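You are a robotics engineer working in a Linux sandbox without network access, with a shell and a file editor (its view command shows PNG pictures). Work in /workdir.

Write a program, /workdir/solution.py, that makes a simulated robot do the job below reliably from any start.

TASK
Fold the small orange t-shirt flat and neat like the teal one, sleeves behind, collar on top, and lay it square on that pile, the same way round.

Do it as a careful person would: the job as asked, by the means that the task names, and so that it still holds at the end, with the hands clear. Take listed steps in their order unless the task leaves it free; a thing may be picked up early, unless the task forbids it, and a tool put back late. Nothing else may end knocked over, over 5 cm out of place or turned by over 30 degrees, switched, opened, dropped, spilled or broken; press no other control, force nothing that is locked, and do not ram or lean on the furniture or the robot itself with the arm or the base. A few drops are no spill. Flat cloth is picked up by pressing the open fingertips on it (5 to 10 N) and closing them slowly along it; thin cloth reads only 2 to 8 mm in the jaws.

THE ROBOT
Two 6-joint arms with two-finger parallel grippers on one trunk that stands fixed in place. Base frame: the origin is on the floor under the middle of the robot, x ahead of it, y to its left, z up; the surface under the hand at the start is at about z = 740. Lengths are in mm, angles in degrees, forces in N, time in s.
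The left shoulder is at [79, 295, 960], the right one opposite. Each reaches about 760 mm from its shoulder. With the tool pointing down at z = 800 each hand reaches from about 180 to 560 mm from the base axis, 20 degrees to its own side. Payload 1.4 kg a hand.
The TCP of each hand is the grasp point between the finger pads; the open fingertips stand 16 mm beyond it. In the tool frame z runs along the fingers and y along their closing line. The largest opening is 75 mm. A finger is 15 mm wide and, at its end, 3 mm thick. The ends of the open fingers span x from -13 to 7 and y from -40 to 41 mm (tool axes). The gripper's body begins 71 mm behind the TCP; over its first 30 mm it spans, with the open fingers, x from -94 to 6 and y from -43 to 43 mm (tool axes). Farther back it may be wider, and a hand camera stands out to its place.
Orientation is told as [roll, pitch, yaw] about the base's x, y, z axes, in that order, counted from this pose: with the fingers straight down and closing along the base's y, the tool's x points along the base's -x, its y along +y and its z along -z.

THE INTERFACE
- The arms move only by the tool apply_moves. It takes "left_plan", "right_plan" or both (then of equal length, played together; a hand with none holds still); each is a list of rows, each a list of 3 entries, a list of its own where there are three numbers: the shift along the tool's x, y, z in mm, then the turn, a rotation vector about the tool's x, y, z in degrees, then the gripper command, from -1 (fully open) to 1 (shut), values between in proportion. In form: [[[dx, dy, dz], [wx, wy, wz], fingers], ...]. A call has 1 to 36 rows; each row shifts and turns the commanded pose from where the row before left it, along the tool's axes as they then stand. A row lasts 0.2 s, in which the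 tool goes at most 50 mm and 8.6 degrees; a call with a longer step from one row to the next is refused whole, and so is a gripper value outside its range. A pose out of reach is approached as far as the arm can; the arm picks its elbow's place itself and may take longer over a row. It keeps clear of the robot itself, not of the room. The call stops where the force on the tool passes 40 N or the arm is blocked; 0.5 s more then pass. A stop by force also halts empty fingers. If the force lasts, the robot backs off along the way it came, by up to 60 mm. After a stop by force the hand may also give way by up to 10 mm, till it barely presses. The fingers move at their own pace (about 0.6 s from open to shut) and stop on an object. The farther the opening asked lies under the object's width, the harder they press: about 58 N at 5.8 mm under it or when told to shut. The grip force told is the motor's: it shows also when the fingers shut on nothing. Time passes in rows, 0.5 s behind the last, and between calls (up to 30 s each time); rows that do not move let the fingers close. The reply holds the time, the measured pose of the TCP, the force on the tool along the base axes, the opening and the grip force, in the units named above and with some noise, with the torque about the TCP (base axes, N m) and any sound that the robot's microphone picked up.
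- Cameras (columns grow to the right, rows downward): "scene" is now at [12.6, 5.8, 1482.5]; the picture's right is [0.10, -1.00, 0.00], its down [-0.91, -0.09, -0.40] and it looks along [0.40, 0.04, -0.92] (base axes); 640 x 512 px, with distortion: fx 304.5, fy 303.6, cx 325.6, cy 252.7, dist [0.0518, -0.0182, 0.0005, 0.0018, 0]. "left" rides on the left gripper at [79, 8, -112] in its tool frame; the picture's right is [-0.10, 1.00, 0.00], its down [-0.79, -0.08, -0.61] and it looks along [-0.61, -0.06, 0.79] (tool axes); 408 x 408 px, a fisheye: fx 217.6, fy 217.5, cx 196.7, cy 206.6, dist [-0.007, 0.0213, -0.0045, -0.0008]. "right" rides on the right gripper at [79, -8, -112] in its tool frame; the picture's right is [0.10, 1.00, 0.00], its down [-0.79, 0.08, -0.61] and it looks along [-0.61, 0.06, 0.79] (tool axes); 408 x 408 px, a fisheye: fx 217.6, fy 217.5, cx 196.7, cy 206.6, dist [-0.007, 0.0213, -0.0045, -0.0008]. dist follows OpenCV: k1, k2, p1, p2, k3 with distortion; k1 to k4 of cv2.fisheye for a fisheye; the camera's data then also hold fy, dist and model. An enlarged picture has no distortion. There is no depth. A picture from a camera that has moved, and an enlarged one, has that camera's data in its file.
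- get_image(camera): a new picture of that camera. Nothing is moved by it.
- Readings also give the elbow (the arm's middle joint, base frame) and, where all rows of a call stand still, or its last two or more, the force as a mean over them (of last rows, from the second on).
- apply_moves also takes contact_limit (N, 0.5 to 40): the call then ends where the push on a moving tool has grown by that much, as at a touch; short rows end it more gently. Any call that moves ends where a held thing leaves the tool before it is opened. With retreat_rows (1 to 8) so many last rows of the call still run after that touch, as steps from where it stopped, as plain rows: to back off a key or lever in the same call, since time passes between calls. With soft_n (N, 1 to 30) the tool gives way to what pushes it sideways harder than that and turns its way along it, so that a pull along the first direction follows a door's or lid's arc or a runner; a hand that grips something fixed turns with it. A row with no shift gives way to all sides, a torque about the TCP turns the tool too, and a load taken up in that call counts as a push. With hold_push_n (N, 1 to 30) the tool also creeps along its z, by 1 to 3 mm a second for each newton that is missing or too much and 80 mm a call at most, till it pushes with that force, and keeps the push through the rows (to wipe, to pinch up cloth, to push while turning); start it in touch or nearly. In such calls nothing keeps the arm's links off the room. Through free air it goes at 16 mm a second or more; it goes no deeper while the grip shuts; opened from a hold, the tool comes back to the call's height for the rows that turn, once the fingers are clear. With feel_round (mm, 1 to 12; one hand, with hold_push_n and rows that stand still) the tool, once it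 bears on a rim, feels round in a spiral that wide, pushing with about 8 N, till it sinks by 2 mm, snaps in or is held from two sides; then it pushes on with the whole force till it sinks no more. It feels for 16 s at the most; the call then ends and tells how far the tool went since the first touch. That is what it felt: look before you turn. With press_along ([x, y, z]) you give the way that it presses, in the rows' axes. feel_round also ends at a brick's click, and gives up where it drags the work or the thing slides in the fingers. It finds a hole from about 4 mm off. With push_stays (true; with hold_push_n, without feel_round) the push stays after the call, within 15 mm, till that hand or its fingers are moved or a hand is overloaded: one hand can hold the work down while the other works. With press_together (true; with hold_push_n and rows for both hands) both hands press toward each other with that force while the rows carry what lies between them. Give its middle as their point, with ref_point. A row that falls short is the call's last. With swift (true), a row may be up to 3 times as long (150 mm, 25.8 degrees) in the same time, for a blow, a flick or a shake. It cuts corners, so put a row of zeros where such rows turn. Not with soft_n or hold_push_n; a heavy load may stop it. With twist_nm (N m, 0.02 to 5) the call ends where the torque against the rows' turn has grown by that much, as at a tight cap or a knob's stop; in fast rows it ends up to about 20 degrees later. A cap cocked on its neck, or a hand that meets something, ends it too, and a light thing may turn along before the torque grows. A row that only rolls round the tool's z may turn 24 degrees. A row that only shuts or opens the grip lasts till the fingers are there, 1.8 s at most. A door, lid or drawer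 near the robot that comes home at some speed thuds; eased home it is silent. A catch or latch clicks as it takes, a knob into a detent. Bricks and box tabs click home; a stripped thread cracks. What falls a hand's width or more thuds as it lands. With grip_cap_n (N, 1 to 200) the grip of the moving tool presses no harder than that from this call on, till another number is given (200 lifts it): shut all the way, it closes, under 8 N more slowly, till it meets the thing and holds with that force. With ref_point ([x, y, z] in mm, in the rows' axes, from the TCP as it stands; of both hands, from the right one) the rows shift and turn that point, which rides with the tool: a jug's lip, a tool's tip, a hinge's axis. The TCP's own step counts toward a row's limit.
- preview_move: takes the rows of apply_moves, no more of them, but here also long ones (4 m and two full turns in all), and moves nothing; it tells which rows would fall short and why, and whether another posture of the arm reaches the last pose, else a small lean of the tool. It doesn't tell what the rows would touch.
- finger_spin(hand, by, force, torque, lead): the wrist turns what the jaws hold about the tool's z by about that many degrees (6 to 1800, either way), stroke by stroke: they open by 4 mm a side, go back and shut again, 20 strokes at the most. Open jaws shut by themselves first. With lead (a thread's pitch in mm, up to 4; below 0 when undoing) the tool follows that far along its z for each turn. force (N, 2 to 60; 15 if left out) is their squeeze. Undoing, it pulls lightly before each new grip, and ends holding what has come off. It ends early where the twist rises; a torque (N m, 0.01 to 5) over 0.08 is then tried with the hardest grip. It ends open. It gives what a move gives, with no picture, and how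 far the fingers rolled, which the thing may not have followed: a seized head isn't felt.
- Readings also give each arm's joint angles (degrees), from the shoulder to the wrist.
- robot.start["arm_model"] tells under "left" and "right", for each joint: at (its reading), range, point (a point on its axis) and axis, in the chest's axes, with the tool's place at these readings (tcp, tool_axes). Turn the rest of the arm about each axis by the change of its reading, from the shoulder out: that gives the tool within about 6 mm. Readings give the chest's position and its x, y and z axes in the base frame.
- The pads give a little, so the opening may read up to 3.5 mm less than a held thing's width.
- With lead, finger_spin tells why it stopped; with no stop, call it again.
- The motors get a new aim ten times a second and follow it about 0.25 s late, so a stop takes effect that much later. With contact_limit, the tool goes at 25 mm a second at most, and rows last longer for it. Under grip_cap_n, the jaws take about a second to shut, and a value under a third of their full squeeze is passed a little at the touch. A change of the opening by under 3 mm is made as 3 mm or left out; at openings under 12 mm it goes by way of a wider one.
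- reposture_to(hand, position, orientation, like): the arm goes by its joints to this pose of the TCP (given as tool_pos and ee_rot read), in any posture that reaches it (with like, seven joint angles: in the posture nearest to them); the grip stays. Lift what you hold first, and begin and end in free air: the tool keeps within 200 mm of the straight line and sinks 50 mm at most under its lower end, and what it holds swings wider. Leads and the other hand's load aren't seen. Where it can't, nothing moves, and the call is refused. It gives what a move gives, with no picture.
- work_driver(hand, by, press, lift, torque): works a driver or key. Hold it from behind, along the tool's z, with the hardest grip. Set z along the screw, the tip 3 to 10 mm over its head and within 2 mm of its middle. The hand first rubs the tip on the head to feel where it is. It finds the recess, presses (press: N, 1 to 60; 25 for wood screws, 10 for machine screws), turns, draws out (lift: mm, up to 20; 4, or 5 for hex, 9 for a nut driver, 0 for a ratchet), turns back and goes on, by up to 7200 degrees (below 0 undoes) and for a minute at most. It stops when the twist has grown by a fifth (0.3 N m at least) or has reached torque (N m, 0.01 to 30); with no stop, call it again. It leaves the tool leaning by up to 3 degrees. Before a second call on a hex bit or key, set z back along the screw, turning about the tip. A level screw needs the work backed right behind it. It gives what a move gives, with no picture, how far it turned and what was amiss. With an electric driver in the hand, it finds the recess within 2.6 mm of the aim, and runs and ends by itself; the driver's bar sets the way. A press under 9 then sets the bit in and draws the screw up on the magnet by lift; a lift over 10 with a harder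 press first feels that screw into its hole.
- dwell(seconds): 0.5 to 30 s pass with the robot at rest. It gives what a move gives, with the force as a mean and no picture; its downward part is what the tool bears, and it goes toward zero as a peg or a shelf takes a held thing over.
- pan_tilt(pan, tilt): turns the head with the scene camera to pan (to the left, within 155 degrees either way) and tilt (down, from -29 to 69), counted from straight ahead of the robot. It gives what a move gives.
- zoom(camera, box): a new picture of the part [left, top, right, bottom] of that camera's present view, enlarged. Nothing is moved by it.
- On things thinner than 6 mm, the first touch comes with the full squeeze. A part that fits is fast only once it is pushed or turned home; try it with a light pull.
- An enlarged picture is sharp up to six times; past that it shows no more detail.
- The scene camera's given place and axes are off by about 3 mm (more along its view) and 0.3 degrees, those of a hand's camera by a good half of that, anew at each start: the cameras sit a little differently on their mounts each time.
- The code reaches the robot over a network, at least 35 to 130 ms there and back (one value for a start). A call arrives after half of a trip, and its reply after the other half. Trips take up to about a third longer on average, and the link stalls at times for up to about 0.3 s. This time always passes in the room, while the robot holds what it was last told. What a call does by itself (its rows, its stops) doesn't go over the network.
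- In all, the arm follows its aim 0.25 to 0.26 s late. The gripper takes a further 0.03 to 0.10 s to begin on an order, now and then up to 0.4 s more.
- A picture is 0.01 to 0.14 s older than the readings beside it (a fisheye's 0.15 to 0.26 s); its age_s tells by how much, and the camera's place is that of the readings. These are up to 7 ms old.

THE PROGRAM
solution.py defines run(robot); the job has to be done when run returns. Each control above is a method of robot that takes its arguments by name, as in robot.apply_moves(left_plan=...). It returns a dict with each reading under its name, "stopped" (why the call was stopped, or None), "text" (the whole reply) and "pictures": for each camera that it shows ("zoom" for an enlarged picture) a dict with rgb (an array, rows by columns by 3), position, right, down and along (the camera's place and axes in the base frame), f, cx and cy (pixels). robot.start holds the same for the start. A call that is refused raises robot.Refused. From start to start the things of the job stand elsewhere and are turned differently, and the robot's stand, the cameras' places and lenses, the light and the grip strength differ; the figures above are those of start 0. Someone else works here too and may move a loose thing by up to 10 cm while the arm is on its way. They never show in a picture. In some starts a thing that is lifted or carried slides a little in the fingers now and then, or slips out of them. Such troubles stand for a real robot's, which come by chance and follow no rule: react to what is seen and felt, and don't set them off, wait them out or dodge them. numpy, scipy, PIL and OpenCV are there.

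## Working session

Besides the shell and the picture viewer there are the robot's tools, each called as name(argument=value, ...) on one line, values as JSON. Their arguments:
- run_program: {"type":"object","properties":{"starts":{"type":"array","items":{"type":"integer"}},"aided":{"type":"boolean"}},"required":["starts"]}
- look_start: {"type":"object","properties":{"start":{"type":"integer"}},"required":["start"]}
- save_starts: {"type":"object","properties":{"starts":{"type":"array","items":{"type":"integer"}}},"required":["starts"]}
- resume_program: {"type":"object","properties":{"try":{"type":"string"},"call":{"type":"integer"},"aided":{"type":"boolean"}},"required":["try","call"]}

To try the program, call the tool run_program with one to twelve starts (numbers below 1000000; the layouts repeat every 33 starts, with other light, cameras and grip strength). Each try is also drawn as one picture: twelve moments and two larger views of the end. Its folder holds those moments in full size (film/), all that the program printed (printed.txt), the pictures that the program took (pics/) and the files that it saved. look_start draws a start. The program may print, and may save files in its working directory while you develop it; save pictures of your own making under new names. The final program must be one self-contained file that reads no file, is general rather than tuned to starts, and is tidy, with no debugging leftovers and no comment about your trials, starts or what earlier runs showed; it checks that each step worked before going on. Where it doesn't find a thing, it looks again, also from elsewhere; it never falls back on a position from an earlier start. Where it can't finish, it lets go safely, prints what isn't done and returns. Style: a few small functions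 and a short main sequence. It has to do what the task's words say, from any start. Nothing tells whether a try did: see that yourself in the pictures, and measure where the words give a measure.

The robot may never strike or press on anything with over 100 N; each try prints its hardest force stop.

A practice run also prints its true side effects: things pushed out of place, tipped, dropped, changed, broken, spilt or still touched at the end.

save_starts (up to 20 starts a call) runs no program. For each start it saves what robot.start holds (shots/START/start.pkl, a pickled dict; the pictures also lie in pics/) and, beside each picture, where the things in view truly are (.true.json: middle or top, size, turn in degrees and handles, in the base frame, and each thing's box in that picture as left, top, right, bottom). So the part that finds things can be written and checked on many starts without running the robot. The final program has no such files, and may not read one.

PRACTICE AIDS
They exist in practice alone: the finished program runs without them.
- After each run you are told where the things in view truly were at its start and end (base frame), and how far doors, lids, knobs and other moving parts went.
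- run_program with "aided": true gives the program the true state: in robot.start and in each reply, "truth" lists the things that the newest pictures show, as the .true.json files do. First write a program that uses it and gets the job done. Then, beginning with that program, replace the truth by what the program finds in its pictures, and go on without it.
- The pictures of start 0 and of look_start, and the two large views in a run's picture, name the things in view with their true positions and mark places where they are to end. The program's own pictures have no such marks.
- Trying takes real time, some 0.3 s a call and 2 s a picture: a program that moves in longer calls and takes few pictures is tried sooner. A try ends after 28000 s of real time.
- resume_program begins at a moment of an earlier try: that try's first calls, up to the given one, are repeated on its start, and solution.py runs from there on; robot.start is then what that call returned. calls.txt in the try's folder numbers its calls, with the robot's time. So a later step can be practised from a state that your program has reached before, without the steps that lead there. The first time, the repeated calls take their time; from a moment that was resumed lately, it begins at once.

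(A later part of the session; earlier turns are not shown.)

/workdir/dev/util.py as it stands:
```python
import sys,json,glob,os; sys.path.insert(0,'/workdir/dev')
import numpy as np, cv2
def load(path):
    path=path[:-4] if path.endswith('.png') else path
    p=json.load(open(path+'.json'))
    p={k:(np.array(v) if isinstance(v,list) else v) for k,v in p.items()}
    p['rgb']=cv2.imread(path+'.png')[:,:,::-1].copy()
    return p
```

run_program(starts=[254,257,258,260,261,263,1000,1003,1004,1006,1007,1010])

```text
start 254: the program ran to its end; ended at 155 s after 124 calls; force stops 0; side effects: none; picture: runs/078_start254/film.png
truly, at the start (base frame, mm): small orange t-shirt middle [426.0, 54.0, 742.0], its own corners (two of the hem, then the upper outer ends) [[662.0, 215.0, 742.0], [653.0, -118.0, 742.0], [305.0, -195.0, 743.0], [317.0, 309.0, 743.0]], the middle of its top edge [223.0, 59.0, 742.0], 100% lying open; folded teal t-shirt middle [359.0, -329.0, 771.0], turned 92.0 degrees; folded yellow t-shirt middle [348.0, -322.0, 750.0], turned 89.0 degrees
truly, at the end (base frame, mm): small orange t-shirt middle [460.0, 14.0, 747.0], its own corners (two of the hem, then the upper outer ends) [[234.0, 1.0, 757.0], [234.0, 22.0, 758.0], [563.0, -31.0, 750.0], [577.0, 84.0, 761.0]], the middle of its top edge [662.0, 13.0, 742.0], 49% lying open; folded teal t-shirt middle [359.0, -329.0, 771.0], turned 92.0 degrees; folded yellow t-shirt middle [348.0, -322.0, 750.0], turned 89.0 degrees

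start 257: the program ran to its end; ended at 153 s after 121 calls; force stops 0; side effects: none; picture: runs/078_start257/film.png
truly, at the start (base frame, mm): small orange t-shirt middle [469.0, 27.0, 742.0], its own corners (two of the hem, then the upper outer ends) [[693.0, 203.0, 742.0], [708.0, -129.0, 742.0], [366.0, -231.0, 743.0], [343.0, 273.0, 743.0]], the middle of its top edge [266.0, 17.0, 742.0], 100% lying open; folded teal t-shirt middle [454.0, -433.0, 771.0], turned 92.0 degrees; folded yellow t-shirt middle [443.0, -426.0, 750.0], turned 89.0 degrees
truly, at the end (base frame, mm): small orange t-shirt middle [467.0, 1.0, 748.0], its own corners (two of the hem, then the upper outer ends) [[244.0, -6.0, 757.0], [238.0, 32.0, 757.0], [560.0, -47.0, 751.0], [582.0, 66.0, 768.0]], the middle of its top edge [669.0, -1.0, 742.0], 48% lying open; folded teal t-shirt middle [454.0, -433.0, 771.0], turned 92.0 degrees; folded yellow t-shirt middle [443.0, -426.0, 750.0], turned 89.0 degrees

start 258: the program ran to its end; ended at 145 s after 116 calls; force stops 0; side effects: none; picture: runs/078_start258/film.png
truly, at the start (base frame, mm): small orange t-shirt middle [412.0, 9.0, 742.0], its own corners (two of the hem, then the upper outer ends) [[601.0, 223.0, 742.0], [674.0, -102.0, 742.0], [356.0, -262.0, 743.0], [245.0, 230.0, 743.0]], the middle of its top edge [214.0, -35.0, 742.0], 100% lying open; folded teal t-shirt middle [335.0, -469.0, 771.0], turned 112.0 degrees; folded yellow t-shirt middle [323.0, -466.0, 750.0], turned 110.0 degrees
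truly, at the end (base frame, mm): small orange t-shirt middle [468.0, 10.0, 748.0], its own corners (two of the hem, then the upper outer ends) [[240.0, -6.0, 761.0], [247.0, 28.0, 763.0], [566.0, -34.0, 751.0], [581.0, 73.0, 764.0]], the middle of its top edge [671.0, 1.0, 742.0], 47% lying open; folded teal t-shirt middle [335.0, -469.0, 771.0], turned 112.0 degrees; folded yellow t-shirt middle [323.0, -466.0, 750.0], turned 110.0 degrees

start 260: the program ran to its end; ended at 151 s after 122 calls; force stops 0; side effects: none; picture: runs/078_start260/film.png
truly, at the start (base frame, mm): small orange t-shirt middle [439.0, 145.0, 742.0], its own corners (two of the hem, then the upper outer ends) [[669.0, 313.0, 742.0], [672.0, -20.0, 742.0], [326.0, -108.0, 743.0], [322.0, 396.0, 743.0]], the middle of its top edge [236.0, 144.0, 742.0], 100% lying open; folded teal t-shirt middle [431.0, -339.0, 771.0], turned 99.0 degrees; folded yellow t-shirt middle [417.0, -340.0, 750.0], turned 97.0 degrees
truly, at the end (base frame, mm): small orange t-shirt middle [460.0, 14.0, 747.0], its own corners (two of the hem, then the upper outer ends) [[233.0, -10.0, 757.0], [240.0, 31.0, 769.0], [560.0, -42.0, 756.0], [564.0, 79.0, 768.0]], the middle of its top edge [661.0, 14.0, 742.0], 49% lying open

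start 261: the program ran to its end; ended at 148 s after 125 calls; force stops 0; side effects: none; picture: runs/078_start261/film.png
truly, at the start (base frame, mm): small orange t-shirt middle [492.0, 73.0, 742.0], its own corners (two of the hem, then the upper outer ends) [[723.0, 240.0, 742.0], [724.0, -93.0, 742.0], [378.0, -180.0, 743.0], [376.0, 325.0, 743.0]], the middle of its top edge [289.0, 72.0, 742.0], 100% lying open; folded teal t-shirt middle [436.0, -395.0, 771.0], turned 121.0 degrees; folded yellow t-shirt middle [424.0, -391.0, 750.0], turned 118.0 degrees
truly, at the end (base frame, mm): small orange t-shirt middle [460.0, -2.0, 747.0], its own corners (two of the hem, then the upper outer ends) [[235.0, -32.0, 754.0], [235.0, 19.0, 755.0], [567.0, -43.0, 757.0], [556.0, 72.0, 772.0]], the middle of its top edge [661.0, -4.0, 742.0], 47% lying open; folded teal t-shirt middle [436.0, -395.0, 771.0], turned 121.0 degrees; folded yellow t-shirt middle [424.0, -391.0, 750.0], turned 118.0 degrees

start 263: the program ran to its end; ended at 153 s after 120 calls; force stops 0; side effects: none; picture: runs/078_start263/film.png
truly, at the start (base frame, mm): small orange t-shirt middle [429.0, -59.0, 742.0], its own corners (two of the hem, then the upper outer ends) [[671.0, 92.0, 742.0], [649.0, -240.0, 742.0], [297.0, -303.0, 743.0], [331.0, 201.0, 743.0]], the middle of its top edge [227.0, -45.0, 742.0], 100% lying open; folded teal t-shirt middle [307.0, -510.0, 771.0], turned 87.0 degrees; folded yellow t-shirt middle [297.0, -498.0, 750.0], turned 84.0 degrees
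truly, at the end (base frame, mm): small orange t-shirt middle [468.0, 13.0, 747.0], its own corners (two of the hem, then the upper outer ends) [[241.0, -6.0, 758.0], [253.0, 20.0, 760.0], [561.0, -55.0, 754.0], [575.0, 99.0, 751.0]], the middle of its top edge [670.0, 7.0, 742.0], 48% lying open; folded teal t-shirt middle [307.0, -510.0, 771.0], turned 87.0 degrees; folded yellow t-shirt middle [297.0, -498.0, 750.0], turned 84.0 degrees

start 1000: the program ran to its end; ended at 165 s after 135 calls; force stops 0; side effects: none; picture: runs/078_start1000/film.png
truly, at the start (base frame, mm): small orange t-shirt middle [464.0, -58.0, 742.0], its own corners (two of the hem, then the upper outer ends) [[702.0, 99.0, 742.0], [689.0, -233.0, 742.0], [339.0, -306.0, 743.0], [359.0, 199.0, 743.0]], the middle of its top edge [261.0, -50.0, 742.0], 100% lying open; folded teal t-shirt middle [470.0, -477.0, 771.0], turned 103.0 degrees; folded yellow t-shirt middle [456.0, -478.0, 750.0], turned 100.0 degrees
truly, at the end (base frame, mm): small orange t-shirt middle [453.0, 1.0, 747.0], its own corners (two of the hem, then the upper outer ends) [[225.0, -8.0, 758.0], [232.0, 23.0, 761.0], [554.0, -56.0, 758.0], [557.0, 63.0, 771.0]], the middle of its top edge [655.0, -9.0, 742.0], 46% lying open; folded teal t-shirt middle [470.0, -477.0, 771.0], turned 103.0 degrees; folded yellow t-shirt middle [456.0, -478.0, 750.0], turned 100.0 degrees

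start 1003: the program ran to its end; ended at 134 s after 110 calls; force stops 0; side effects: none; picture: runs/078_start1003/film.png
truly, at the start (base frame, mm): small orange t-shirt middle [447.0, 23.0, 742.0], its own corners (two of the hem, then the upper outer ends) [[723.0, 98.0, 742.0], [606.0, -214.0, 742.0], [251.0, -173.0, 743.0], [428.0, 300.0, 743.0]], the middle of its top edge [257.0, 94.0, 742.0], 100% lying open; folded teal t-shirt middle [311.0, -457.0, 771.0], turned 95.0 degrees; folded yellow t-shirt middle [297.0, -453.0, 750.0], turned 92.0 degrees
truly, at the end (base frame, mm): small orange t-shirt middle [463.0, 6.0, 747.0], its own corners (two of the hem, then the upper outer ends) [[233.0, -8.0, 757.0], [237.0, 27.0, 755.0], [563.0, -36.0, 759.0], [575.0, 72.0, 764.0]], the middle of its top edge [667.0, -2.0, 742.0], 48% lying open; folded teal t-shirt middle [311.0, -457.0, 771.0], turned 95.0 degrees; folded yellow t-shirt middle [297.0, -453.0, 750.0], turned 92.0 degrees

start 1004: the program ran to its end; ended at 151 s after 115 calls; force stops 0; side effects: none; picture: runs/078_start1004/film.png
truly, at the start (base frame, mm): small orange t-shirt middle [447.0, -19.0, 742.0], its own corners (two of the hem, then the upper outer ends) [[712.0, 86.0, 742.0], [631.0, -237.0, 742.0], [274.0, -235.0, 743.0], [398.0, 254.0, 743.0]], the middle of its top edge [250.0, 31.0, 742.0], 100% lying open; folded teal t-shirt middle [444.0, -491.0, 771.0], turned 67.0 degrees; folded yellow t-shirt middle [439.0, -484.0, 750.0], turned 65.0 degrees
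truly, at the end (base frame, mm): small orange t-shirt middle [467.0, 7.0, 747.0], its own corners (two of the hem, then the upper outer ends) [[238.0, -28.0, 767.0], [246.0, 20.0, 765.0], [570.0, -37.0, 751.0], [570.0, 85.0, 765.0]], the middle of its top edge [670.0, 0.0, 742.0], 49% lying open; folded teal t-shirt middle [444.0, -491.0, 771.0], turned 67.0 degrees; folded yellow t-shirt middle [439.0, -484.0, 750.0], turned 65.0 degrees

start 1006: the program ran to its end; ended at 152 s after 129 calls; force stops 0; side effects: none; picture: runs/078_start1006/film.png
truly, at the start (base frame, mm): small orange t-shirt middle [443.0, 90.0, 742.0], its own corners (two of the hem, then the upper outer ends) [[679.0, 249.0, 742.0], [669.0, -83.0, 742.0], [321.0, -159.0, 743.0], [336.0, 346.0, 743.0]], the middle of its top edge [240.0, 96.0, 742.0], 100% lying open; folded teal t-shirt middle [436.0, -288.0, 771.0], turned 101.0 degrees; folded yellow t-shirt middle [422.0, -289.0, 750.0], turned 98.0 degrees
truly, at the end (base frame, mm): small orange t-shirt middle [464.0, 6.0, 747.0], its own corners (two of the hem, then the upper outer ends) [[240.0, 0.0, 755.0], [239.0, 32.0, 764.0], [561.0, -57.0, 758.0], [582.0, 87.0, 758.0]], the middle of its top edge [667.0, 3.0, 742.0], 47% lying open

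start 1007: the program ran to its end; ended at 156 s after 119 calls; force stops 0; side effects: none; picture: runs/078_start1007/film.png
truly, at the start (base frame, mm): small orange t-shirt middle [404.0, -49.0, 742.0], its own corners (two of the hem, then the upper outer ends) [[613.0, 145.0, 742.0], [654.0, -186.0, 742.0], [321.0, -313.0, 743.0], [259.0, 187.0, 743.0]], the middle of its top edge [203.0, -74.0, 742.0], 100% lying open; folded teal t-shirt middle [371.0, -511.0, 771.0], turned 79.0 degrees; folded yellow t-shirt middle [363.0, -497.0, 750.0], turned 76.0 degrees
truly, at the end (base frame, mm): small orange t-shirt middle [464.0, 6.0, 747.0], its own corners (two of the hem, then the upper outer ends) [[239.0, -34.0, 766.0], [237.0, 11.0, 758.0], [580.0, -27.0, 755.0], [562.0, 69.0, 766.0]], the middle of its top edge [664.0, 18.0, 742.0], 48% lying open; folded teal t-shirt middle [371.0, -511.0, 771.0], turned 79.0 degrees; folded yellow t-shirt middle [363.0, -497.0, 750.0], turned 76.0 degrees

start 1010: the program ran to its end; ended at 149 s after 124 calls; force stops 0; side effects: none; picture: runs/078_start1010/film.png
truly, at the start (base frame, mm): small orange t-shirt middle [489.0, 126.0, 742.0], its own corners (two of the hem, then the upper outer ends) [[758.0, 222.0, 742.0], [666.0, -98.0, 742.0], [309.0, -85.0, 743.0], [448.0, 400.0, 743.0]], the middle of its top edge [294.0, 181.0, 742.0], 100% lying open; folded teal t-shirt middle [469.0, -318.0, 771.0], turned 91.0 degrees; folded yellow t-shirt middle [459.0, -310.0, 750.0], turned 88.0 degrees
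truly, at the end (base frame, mm): small orange t-shirt middle [465.0, 5.0, 747.0], its own corners (two of the hem, then the upper outer ends) [[235.0, -37.0, 757.0], [244.0, 7.0, 759.0], [573.0, -53.0, 758.0], [559.0, 76.0, 764.0]], the middle of its top edge [666.0, 7.0, 742.0], 48% lying open
```

```bash
cd /workdir/dev && python3 first.py o1 078; python3 strips.py o2 078; grep -l -i "stop" ../runs/078_*/log.txt; cat dbg.py | head -60
```

```text
../runs/078_start1000/log.txt
../runs/078_start1003/log.txt
../runs/078_start1004/log.txt
../runs/078_start1006/log.txt
../runs/078_start1007/log.txt
../runs/078_start1010/log.txt
../runs/078_start254/log.txt
../runs/078_start257/log.txt
../runs/078_start258/log.txt
../runs/078_start260/log.txt
../runs/078_start261/log.txt
../runs/078_start263/log.txt


# ---- development hooks
import time, builtins, re, os
STAGE, STOP = 0, 0
CUFF, DIP = 60, 0
_log = open("log.txt", "w")
def print(*a, **k):
    builtins.print(*a, file=_log, flush=True, **k)
_A = []
def DBG(tag):
    A = _A[0]; r = A.reply
    s = "%s t=%.0f/0" % (tag, r["t"])
    for h in HANDS:
        p, R = A.pose(h)
        if np.linalg.norm(p - A.PARK[h][0]) < 30: continue
        s += " | %s %s e%s F%s w%s" % (h[0], np.round(p).astype(int), np.round(p - A.aim[h][0]).astype(int), np.round(r[h + "_wrist_force"]).astype(int), r[h + "_grip_width"])
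    print(s)
def hook(name, owner=None):
    def put(new):
        old = getattr(owner, name) if owner else globals()[name]
        f = lambda *a, **k: new(old, *a, **k)
        setattr(owner, name, f) if owner else globals().update({name: f})
    return put
@hook("__init__", Arms)
def _(old, self, robot):
    old(self, robot); _A.append(self)
    self.opening = {h: self.width(h) if self.width(h) > 30 or self.reply[h + '_gripper_force'] < 5 else 0.0 for h in HANDS}
    v = VAR.get("run%d" % int(re.findall(r"(\d+)_start", os.getcwd())[-1]), VAR.get(int(re.findall(r"start(\d+)", os.getcwd())[-1]), {}))
    print(v); globals().update(v)
    if "drift" in v: self.drifts = {h: [np.array(v["drift"])] for h in HANDS}
@hook("fit")
def _(old, model, points, angles):
    frame, gap = old(model, points, angles); local = frame.local(points)
    try: e = "v+ %s v- %s" % (edge(local, 1, 1, 20, 240)((20, 240)).round(), edge(local, 1, -1, 20, 240)((20, 240)).round())
    except Trouble: e = ""
    print("frame", frame.origin[:2].round(), round(frame.angle, 1), "gap %.1f" % gap, e, "ext", local.min(0).round(), local.max(0).round())
    return frame, gap
@hook("pinch")
def _(old, arms, poses, height, firm, guide):
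    def told(arms, h, spot):
        m, t = guide(arms, h, spot)
        DBG("pressed %s" % {h: m[:2].round().tolist() + [float(round(np.degrees(t), 1))]})
        return m, t
    _W.clear(); r = old(arms, poses, height, firm, told)
    DBG("lifted %s" % arms.drift.round(1)) if r is not None else print("lifted failed w%s w%s" % tuple(_W[-2] if len(_W) > 1 else (-1, -1)))
    return r
_W = []
@hook("grip", Arms)
def _(old, self, hands, opening):
    if opening == 14: DBG("over")
    if opening == 28 and hands == ["left"]: DBG("down")
    old(self, hands, opening); _W.append([self.width(h) for h in HANDS])
@hook("onto_hem")
def _(old, arms, frame, paths):
    new = old(arms, frame, paths)
    a, b = (np.array([p[h][-1][0] for h in HANDS]) for p in (paths, new))
    print("trim", (frame.local(b.mean(0)) - frame.local(a.mean(0))).round(), "turn %.1f" % (heading(b[0] - b[1]) - heading(a[0] - a[1])))
    return new
@hook("squared")
```

```bash
cd /workdir/dev && cat core.py
```

```text
"""Folds the orange t-shirt and lays it on the pile of folded shirts.

The shirt is slid into reach, both sides are folded onto its back and the collar half is turned over the hem half.
The pile is pushed to where both hands reach it, takes the packet and is pushed back to its place.
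"""
from contextlib import suppress
from functools import partial
from itertools import product

import cv2
import numpy as np
from scipy.ndimage import binary_dilation, binary_erosion, binary_opening, distance_transform_edt
from scipy.optimize import least_squares
from scipy.spatial import cKDTree
from scipy.spatial.transform import Rotation

HANDS = ("left", "right")
SIDE = {"left": 1, "right": -1}
SHOULDER = {"left": np.array([60.0, 300.0, 960.0]), "right": np.array([60.0, -300.0, 960.0])}
TABLE = 740.0
UP = np.array([0.0, 0.0, 1.0])
DOWN = np.diag([-1.0, 1.0, -1.0])
TIP = 16.0  # from the TCP to the fingertips
OPENING = 33.0  # of the jaws, for a pinch

# Half of the shirt's outline: (distance from the hem, distance from the middle line).
PATTERN = [(0, 166), (263, 166), (247, 204), (337, 259), (400, 165), (440, 67), (450, 54), (439, 30), (435, 0)]
LENGTH = 450.0
HEM_HALF = 208.0  # of the hem half, the length that shows while the collar half hangs over it


class Trouble(Exception):
    """A step did not work and cannot be mended."""


# ---------------------------------------------------------------- geometry

def unit(deg):
    return np.array([np.cos(np.radians(deg)), np.sin(np.radians(deg)), 0.0])


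def normed(vectors):
    return vectors / np.maximum(np.linalg.norm(vectors, axis=-1, keepdims=True), 1e-9)


def heading(vec):
    return np.degrees(np.arctan2(vec[1], vec[0]))


def wrap(deg):
    return (deg + 180) % 360 - 180


def turn(axis, deg):
    return Rotation.from_rotvec(np.asarray(axis, float) * np.radians(deg)).as_matrix()


def tool(yaw, pitch=0.0, roll=0.0):
    """Tool axes; pitch points the fingers along the heading yaw, roll to the left of it."""
    return turn(UP, yaw) @ turn([1, 0, 0], roll) @ turn([0, 1, 0], -pitch) @ DOWN


class Frame:
    """Axes on the table: s runs toward a garment's collar, v to the left of that."""

    def __init__(self, origin, angle):
        self.origin, self.angle = np.array([origin[0], origin[1], TABLE]), angle
        self.s, self.v = unit(angle), unit(angle + 90)

    def at(self, s, v, z=0.0):
        return self.origin + np.multiply(s, self.s) + v * self.v + z * UP

    def local(self, points):
        d = np.asarray(points)[..., :2] - self.origin[:2]
        return np.stack([d @ self.s[:2], d @ self.v[:2]], -1)


def joints(hand, tip, axes):
    """Stretch (mm) of the arm and its joint angles for a fingertip pose."""
    x, z = axes[:, 0], axes[:, 2]
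    wrist = tip - 182.4 * z - 43.7 * x - SHOULDER[hand]
    out, side = unit(heading(wrist)), unit(heading(wrist) + 90)
    pitch = np.arctan2(z @ out, -z[2])
    r, h = wrist @ out - 20 - 74 * np.sin(pitch), wrist[2] + 74 * np.cos(pitch)
    bend = np.arccos(np.clip((r * r + h * h - 264.0 ** 2 - 252.3 ** 2) / (2 * 264.0 * 252.3), -1, 1))
    upper = np.arctan2(r, h) - np.arctan2(252.3 * np.sin(bend), 264.0 + 252.3 * np.cos(bend))
    elbow = bend + np.radians(13.8)
    rest = -out * np.cos(pitch) - UP * np.sin(pitch)
    spin = np.arctan2(np.cross(x, rest) @ z, rest @ x)
    return np.hypot(r, h), np.degrees([upper, elbow, np.pi - pitch - upper - elbow, np.arcsin(z @ side), spin])


def margin(hand, tip, axes):
    """How far a pose lies inside the arm's limits; negative when it is out of reach."""
    stretch, q = joints(hand, tip, axes)
    return min((510 - stretch) / 2, *(np.array([118, 172, 88, 88, 118]) - np.abs(q)))


def lean(hand, tip, axes, about=None):
    """The axes, leaned outward (about a given line, if any) and twisted as little as is needed to reach the point."""
    side = unit(heading(tip - SHOULDER[hand]) - 90)
    about = side if about is None else about * np.sign(about @ side)
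    options = []
    for angle in range(0, 71, 2):
        leaned = turn(about, angle) @ axes
        spin = joints(hand, tip, leaned)[1][-1]
        options.append(leaned @ turn(UP, spin - np.clip(spin, -112, 112)))
        if margin(hand, tip, options[-1]) >= 4:
            break
    return max(options, key=lambda o: margin(hand, tip, o))


def cheapest(hand, tip, options):
    """Of these (cost, axes), the cheapest axes with which the hand reaches the point."""
    return min(options, key=lambda o: o[0] + 20 * max(0, 4 - margin(hand, tip, o[1])))[1]


# ---------------------------------------------------------------- seeing

def project(pic, points):
    d = np.asarray(points, float) - pic["position"]
    depth = np.maximum(d @ pic["along"], 1.0)
    x, y = d @ pic["right"] / depth, d @ pic["down"] / depth
    k = pic.get("dist")
    if pic.get("model") == "fisheye":
        r = np.hypot(x, y) + 1e-9
        t = np.arctan(r)
        scale = t * (1 + k[0] * t ** 2 + k[1] * t ** 4 + k[2] * t ** 6 + k[3] * t ** 8) / r
        x, y = x * scale, y * scale
    elif k is not None:
        r2 = np.minimum(x * x + y * y, 3.0)
        scale = 1 + k[0] * r2 + k[1] * r2 ** 2 + k[4] * r2 ** 3
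        x, y = (x * scale + 2 * k[2] * x * y + k[3] * (r2 + 2 * x * x),
                y * scale + k[2] * (r2 + 2 * y * y) + 2 * k[3] * x * y)
    return np.stack([pic["f"] * x + pic["cx"], pic.get("fy", pic["f"]) * y + pic["cy"]], -1)


def sight_lines(pic, pixels):
    """Directions in which a hand's camera sees these pixels."""
    lens = np.array([[pic["f"], 0, pic["cx"]], [0, pic["fy"], pic["cy"]], [0, 0, 1.0]])
    flat = cv2.fisheye.undistortPoints(pixels[None].astype(float), lens, np.array(pic["dist"], float))[0]
    return normed(flat @ np.array([pic["right"], pic["down"]]) + pic["along"])


def balanced(pic):
    """The picture, smoothed and freed of its colour cast."""
    rgb = cv2.GaussianBlur(pic["rgb"].astype(np.float32), (0, 0), 0.7)
    pale = rgb.min(2)
    return rgb * (200 / rgb[pale >= np.percentile(pale, 90)].mean(0))


def colours_at(pic, points):
    uv = project(pic, points).astype(np.float32)
    return cv2.remap(balanced(pic), uv[..., 0], uv[..., 1], cv2.INTER_LINEAR)


def top_view(pic, centre, half, height, step=1.0):
    """The picture as seen from above on a level plane; rows run along x, columns along y."""
    offsets = np.arange(-half, half + step / 2, step)
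    x, y = np.meshgrid(centre[0] + offsets, centre[1] + offsets, indexing="ij")
    return colours_at(pic, np.dstack([x, y, np.full_like(x, TABLE + height)]))


def colour_mask(rgb, colour):
    r, g, b = np.moveaxis(rgb, -1, 0)
    if colour == "orange":
        return ((r - g) > 0.15 * (r + g) + 2) & ((r - b) > 0.25 * (r + b))
    return ((g - r) > 0.2 * (r + g) + 2) & (b > 0.7 * g)


def outline(pic, colour, centre, half, height, step=1.0):
    """Outline (base x, y) of the largest patch of that colour, or None."""
    mask = colour_mask(top_view(pic, centre, half, height, step), colour).astype(np.uint8)
    mask = cv2.morphologyEx(mask, cv2.MORPH_OPEN, np.ones((3, 3), np.uint8))
    mask = cv2.morphologyEx(mask, cv2.MORPH_CLOSE, np.ones((5, 5), np.uint8))
    found = max(cv2.findContours(mask, cv2.RETR_EXTERNAL, cv2.CHAIN_APPROX_NONE)[0], key=cv2.contourArea, default=None)
    if found is None or cv2.contourArea(found) * step ** 2 < 3000:
        return None
    return found[:, 0, ::-1] * step - half + np.asarray(centre[:2], float)


def pattern(v_low=-300.0, v_high=300.0, s_low=0.0):
    """Points along the outline that the shirt has when it is folded at these lines."""
    half = np.array([(0, 0)] + PATTERN, float)
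    corners = np.vstack([half, half[-2::-1] * [1, -1]])
    mask = np.zeros((480, 600), np.uint8)
    cv2.fillPoly(mask, [np.int32(corners[:, ::-1] + [300, 10])], 1)
    mask[:, :int(300 + v_low)] = mask[:, int(301 + v_high):] = mask[:int(10 + s_low)] = 0
    return cv2.findContours(mask, cv2.RETR_EXTERNAL, cv2.CHAIN_APPROX_NONE)[0][0][:, 0, ::-1] - [10.0, 300.0]


def fit(model, points, angles):
    """The frame that lays the model outline best on the points, and the mean gap left."""
    tree, points, results = cKDTree(model), points[::3], []
    for angle in angles:
        frame = Frame(points.mean(0) - turn(UP, angle)[:2, :2] @ model.mean(0), angle)
        for _ in range(40):
            gap, nearest = tree.query(frame.local(points))
            weight = 1 / (1 + (gap / 8) ** 2)
            a, b = (p - np.average(p, 0, weight) for p in (model[nearest], points))
            angle = np.degrees(np.arctan2(weight @ (a[:, 0] * b[:, 1] - a[:, 1] * b[:, 0]), weight @ (a * b).sum(1)))
            frame = Frame(np.average(points - model[nearest] @ turn(UP, angle)[:2, :2].T, 0, weight), angle)
        results.append((frame, gap.mean()))
    return min(results, key=lambda r: r[1])


def edge(local, axis, sign, low, high):
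    """Offset and slope of the outline's outermost side along that axis, between low and high on the other."""
    other = local[:, 1 - axis]
    spots = [x for x in np.arange(low, high + 1, 6.0) if np.any(np.abs(other - x) < 3)]
    if len(spots) < 4:
        raise Trouble("an edge of the cloth is not where it should be")
    reach = [sign * np.max(sign * local[np.abs(other - x) < 3, axis]) for x in spots]
    return np.poly1d(np.polyfit(spots, reach, 1))


# ---------------------------------------------------------------- moving

class Arms:
    """Moves the fingertips through absolute poses and keeps track of what was commanded."""

    PARK = {"left": (np.array([270.0, 440.0, 980.0]), tool(25)), "right": (np.array([130.0, -600.0, 980.0]), tool(-70))}

    def __init__(self, robot):
        self.robot, self.reply = robot, robot.start
        self.aim = {h: self.pose(h) for h in HANDS}
        self.opening = {h: self.width(h) for h in HANDS}
        self.scene, self.seen, self.astray = None, {}, set()
        self.drift, self.drifts = np.zeros(2), {h: [] for h in HANDS}

    def pose(self, hand):
        axes = Rotation.from_euler("xyz", self.reply[hand + "_ee_rot"], degrees=True).as_matrix() @ DOWN
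        return np.array(self.reply[hand + "_tool_pos"]) + TIP * axes[:, 2], axes

    def width(self, hand):
        return self.reply[hand + "_grip_width"]

    def rows(self, hand, count, tip, axes, opening=None):
        start, now = self.aim[hand]
        spin = Rotation.from_matrix(now.T @ axes).as_rotvec() / count
        self.opening[hand] = self.opening[hand] if opening is None else opening
        grip, rows = float(np.clip(1 - self.opening[hand] / 37.5, -1, 1)), []
        for _ in range(count):
            then = now @ Rotation.from_rotvec(spin).as_matrix()
            shift = (tip - start) / count - TIP * (then[:, 2] - now[:, 2])
            rows.append([(now.T @ shift).tolist(), np.degrees(spin).tolist(), grip])
            now = then
        self.aim[hand] = (np.array(tip, float), axes)
        return rows

    def move(self, paths, step=45.0, **options):
        """paths: for each hand a list of (fingertip, axes[, opening]). False if the move was stopped."""
        plans, pace = {h: [] for h in paths}, 3 if options.get("swift") else 1
        for goals in zip(*paths.values()):
            count = 1
            for hand, (tip, axes, *_) in zip(paths, goals):
                swing = np.degrees(Rotation.from_matrix(self.aim[hand][1].T @ axes).magnitude())
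                count = max(count, int(np.ceil(max(np.linalg.norm(tip - self.aim[hand][0]) / step, swing / 8.4) / pace)))
            for hand, goal in zip(paths, goals):
                plans[hand] += self.rows(hand, count, *goal)
        for i in range(0, max(map(len, plans.values())), 36):
            self.reply = self.robot.apply_moves(**{h + "_plan": p[i:i + 36] for h, p in plans.items()}, **options)
            if self.reply["stopped"] or "out of reach" in self.reply["text"]:
                self.aim.update({h: self.pose(h) for h in paths})
                self.astray.update(paths)
                return False
        return True

    def shift(self, shifts, step=45.0, **options):
        return self.move({h: [(self.aim[h][0] + d, self.aim[h][1])] for h, d in shifts.items()}, step, **options)

    def draw(self, shifts, step, about=None):
        """Like shift, but the hands lean as far as the way asks for."""
        ends = {h: self.aim[h][0] + d for h, d in shifts.items()}
        return self.move({h: [(p, lean(h, p, self.aim[h][1], about))] for h, p in ends.items()}, step)

    def grip(self, hands, opening):
        """Opens or shuts the jaws and waits for them."""
        self.move({h: [(*self.aim[h], opening)] * (1 if opening else 2) for h in hands}, grip_cap_n=30)

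    def holding(self, hands=HANDS, least=1.3):
        return min(self.width(h) for h in hands) > least

    def press(self, hands, firm):
        """Lowers the fingertips onto the work till the soft joints have given way by a set amount."""
        self.shift({h: UP * (TABLE - 2 - self.aim[h][0][2]) for h in hands}, step=12)
        self.bear(hands, firm)
        self.bear(hands, firm)

    def bear(self, hands, firm):
        """Presses the hands down farther where they bear too lightly."""
        give = {h: firm * (2 + np.linalg.norm((self.aim[h][0] - SHOULDER[h])[:2]) / 25) for h in hands}
        more = {h: self.aim[h][0][2] - max(self.pose(h)[0][2] - give[h], TABLE - 38) for h in hands}
        if max(more.values()) >= 2:
            self.shift({h: -UP * max(more[h], 0) for h in hands}, step=12)

    def lift(self, hands, height):
        """Raises the fingertips that much above where they bear."""
        self.shift({h: UP * (self.pose(h)[0][2] + height - self.aim[h][0][2]) for h in hands})

    def leave(self, hands=HANDS, height=100.0):
        """Takes the hands straight up and out of the camera's view."""
        self.draw({h: UP * max(TABLE + height - self.aim[h][0][2], 1.0) for h in hands}, 30)
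        self.swing({h: self.PARK[h] for h in hands})
        for hand in sorted(self.astray.intersection(hands)):
            tip, axes = self.aim[hand] = self.PARK[hand]
            angles = Rotation.from_matrix(axes @ DOWN).as_euler("xyz", degrees=True)
            self.reply = self.robot.reposture_to(hand=hand, position=list(tip - TIP * axes[:, 2]), orientation=list(angles))
            self.astray.remove(hand)

    def swing(self, goals, opening=None):
        """Takes the hands through free air to the poses, each on a curve round its own shoulder."""
        paths = {}
        for hand, (tip, axes) in goals.items():
            (a, start), base = self.aim[hand], SHOULDER[hand]
            polar = np.array([[np.linalg.norm((p - base)[:2]), heading(p - base), p[2] - base[2]] for p in (a, tip)])
            spin = Rotation.from_matrix((turn(UP, -polar[0, 1]) @ start).T @ turn(UP, -polar[1, 1]) @ axes).as_rotvec()
            paths[hand] = []
            for t in (0.25, 0.5, 0.75, 1.0):
                r, bearing, z = polar[0] + t * (polar[1] - polar[0])
                p = base + r * unit(bearing) + z * UP
                o = turn(UP, bearing - polar[0, 1]) @ start @ Rotation.from_rotvec(t * spin).as_matrix()
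                paths[hand].append((p, lean(hand, p, o), opening[hand] if isinstance(opening, dict) else opening))
        return self.move(paths)

    def approach(self, poses, opening, height):
        """Brings the fingertips from above to that height over the poses; False if stopped or if the work was moved."""
        if not self.swing({h: (p + 100 * UP, axes) for h, (p, axes) in poses.items()}, opening) or self.disturbed():
            return False
        return self.move({h: [(p + height * UP, lean(h, p + height * UP, axes, axes[:, 1]))] for h, (p, axes) in poses.items()})

    def disturbed(self):
        """Whether a garment that was looked at since the last approach now shows well outside its place."""
        pic, half, step, strays = self.picture("scene"), 400, 4.0, 0
        while self.seen:
            colour, (points, height) = self.seen.popitem()
            now, before = (colour_mask(top_view(p, points.mean(0), half, height, step), colour) for p in (pic, self.scene))
            known = [np.int32(np.round((points - points.mean(0) + half) / step))[:, ::-1].copy()]
            away = step * distance_transform_edt(cv2.fillPoly(np.ones(now.shape, np.uint8), known, 0))
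            strays += binary_opening(now & ~before & (away > 8) & (away < 60), np.ones((3, 3))).sum()
        return strays > 40

    def picture(self, camera):
        return self.robot.get_image(camera=camera)["pictures"][camera]

    def close_up(self, centre, half, height=0.0):
        self.scene = self.scene or self.picture("scene")
        uv = project(self.scene, [[centre[0] + i, centre[1] + j, TABLE + height] for i in (-half, half) for j in (-half, half)])
        box = np.clip([uv.min(0), uv.max(0)], 0, np.array(self.scene["rgb"].shape[1::-1]) - 1)
        return self.robot.zoom(camera="scene", box=[int(x) for x in box.ravel()])["pictures"]["zoom"]


def find(arms, colour, height):
    """Outline of the garment of that colour, from a wide and a close look, shifted to where the hands have found things."""
    arms.drift = np.mean([np.mean(d, 0) if d else np.zeros(2) for d in arms.drifts.values()], 0)
    for pan in (None, 20, -35, -5):
        if pan is not None:
            arms.robot.pan_tilt(pan=pan, tilt=62)
        arms.scene = arms.picture("scene")
        rough = outline(arms.scene, colour, (500, -100), 750, height, step=4.0)
        if rough is not None:
            centre, half = (rough.max(0) + rough.min(0)) / 2, np.ceil(np.ptp(rough, axis=0).max() / 2 + 30)
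            fine = outline(arms.close_up(centre, half, height), colour, centre, half, height)
            if fine is not None:
                arms.seen[colour] = (fine, height)
                return fine + arms.drift
    raise Trouble(f"the {colour} shirt is not in view")


def hand_error(pic, tip, points):
    """Shift and turn from the read to the true pose of a hand that stands on the flat shirt, or None.

    They are those that lay the cloth's border in the hand's own picture best on its known outline."""
    rgb, block = balanced(pic), np.ones((3, 3))
    cloth = binary_opening(colour_mask(rgb, "orange"), block)
    hidden = binary_dilation(binary_opening(~cloth & (rgb.mean(2) < 75), block), block, iterations=4)
    border = np.argwhere(cloth & ~binary_erosion(cloth, block, border_value=1) & ~hidden)[::2, ::-1]
    if len(border) < 30:
        return None
    lines, model = sight_lines(pic, border), np.c_[points - tip[:2], np.zeros(len(points))]

    def gaps(error):
        tilt = Rotation.from_rotvec(error[2:], degrees=True)
        rays, known = tilt.apply(lines), normed(model - tilt.apply(pic["position"] - tip) - [*error[:2], 0])
        normals = normed(np.cross(np.roll(known, 4, 0), np.roll(known, -4, 0)))
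        return pic["f"] * np.sum(rays * normals[cKDTree(known).query(rays)[1]], 1)

    def cost(error, scale):
        gap = gaps(error)
        return np.append(gap / (1 + (gap / scale) ** 2) ** 0.3, 0.3 * error[2:])

    error = np.zeros(5)
    for scale in (15, 5, 1.5):
        error = least_squares(cost, error, args=(scale,), max_nfev=20).x
    if np.mean(np.abs(gaps(error)) < 3) < 0.7 or np.linalg.norm(error[:2]) > 35:
        return None
    return np.append(error[:2], 0), Rotation.from_rotvec(error[2:], degrees=True).as_matrix()


def cloth_end(pic, tip, line):
    """How far the cloth reaches along that line from between the fingertips, by the hand's own picture, or None."""
    along, up = np.meshgrid(np.arange(-16.0, 40), np.arange(-4.0, 8))
    seen = colours_at(pic, tip + along[..., None] * line - up[..., None] * np.asarray(pic["down"]))
    cloth = binary_opening(colour_mask(seen, "orange"), np.ones((2, 2)))
    return along[cloth].max() if cloth.any() else None
```

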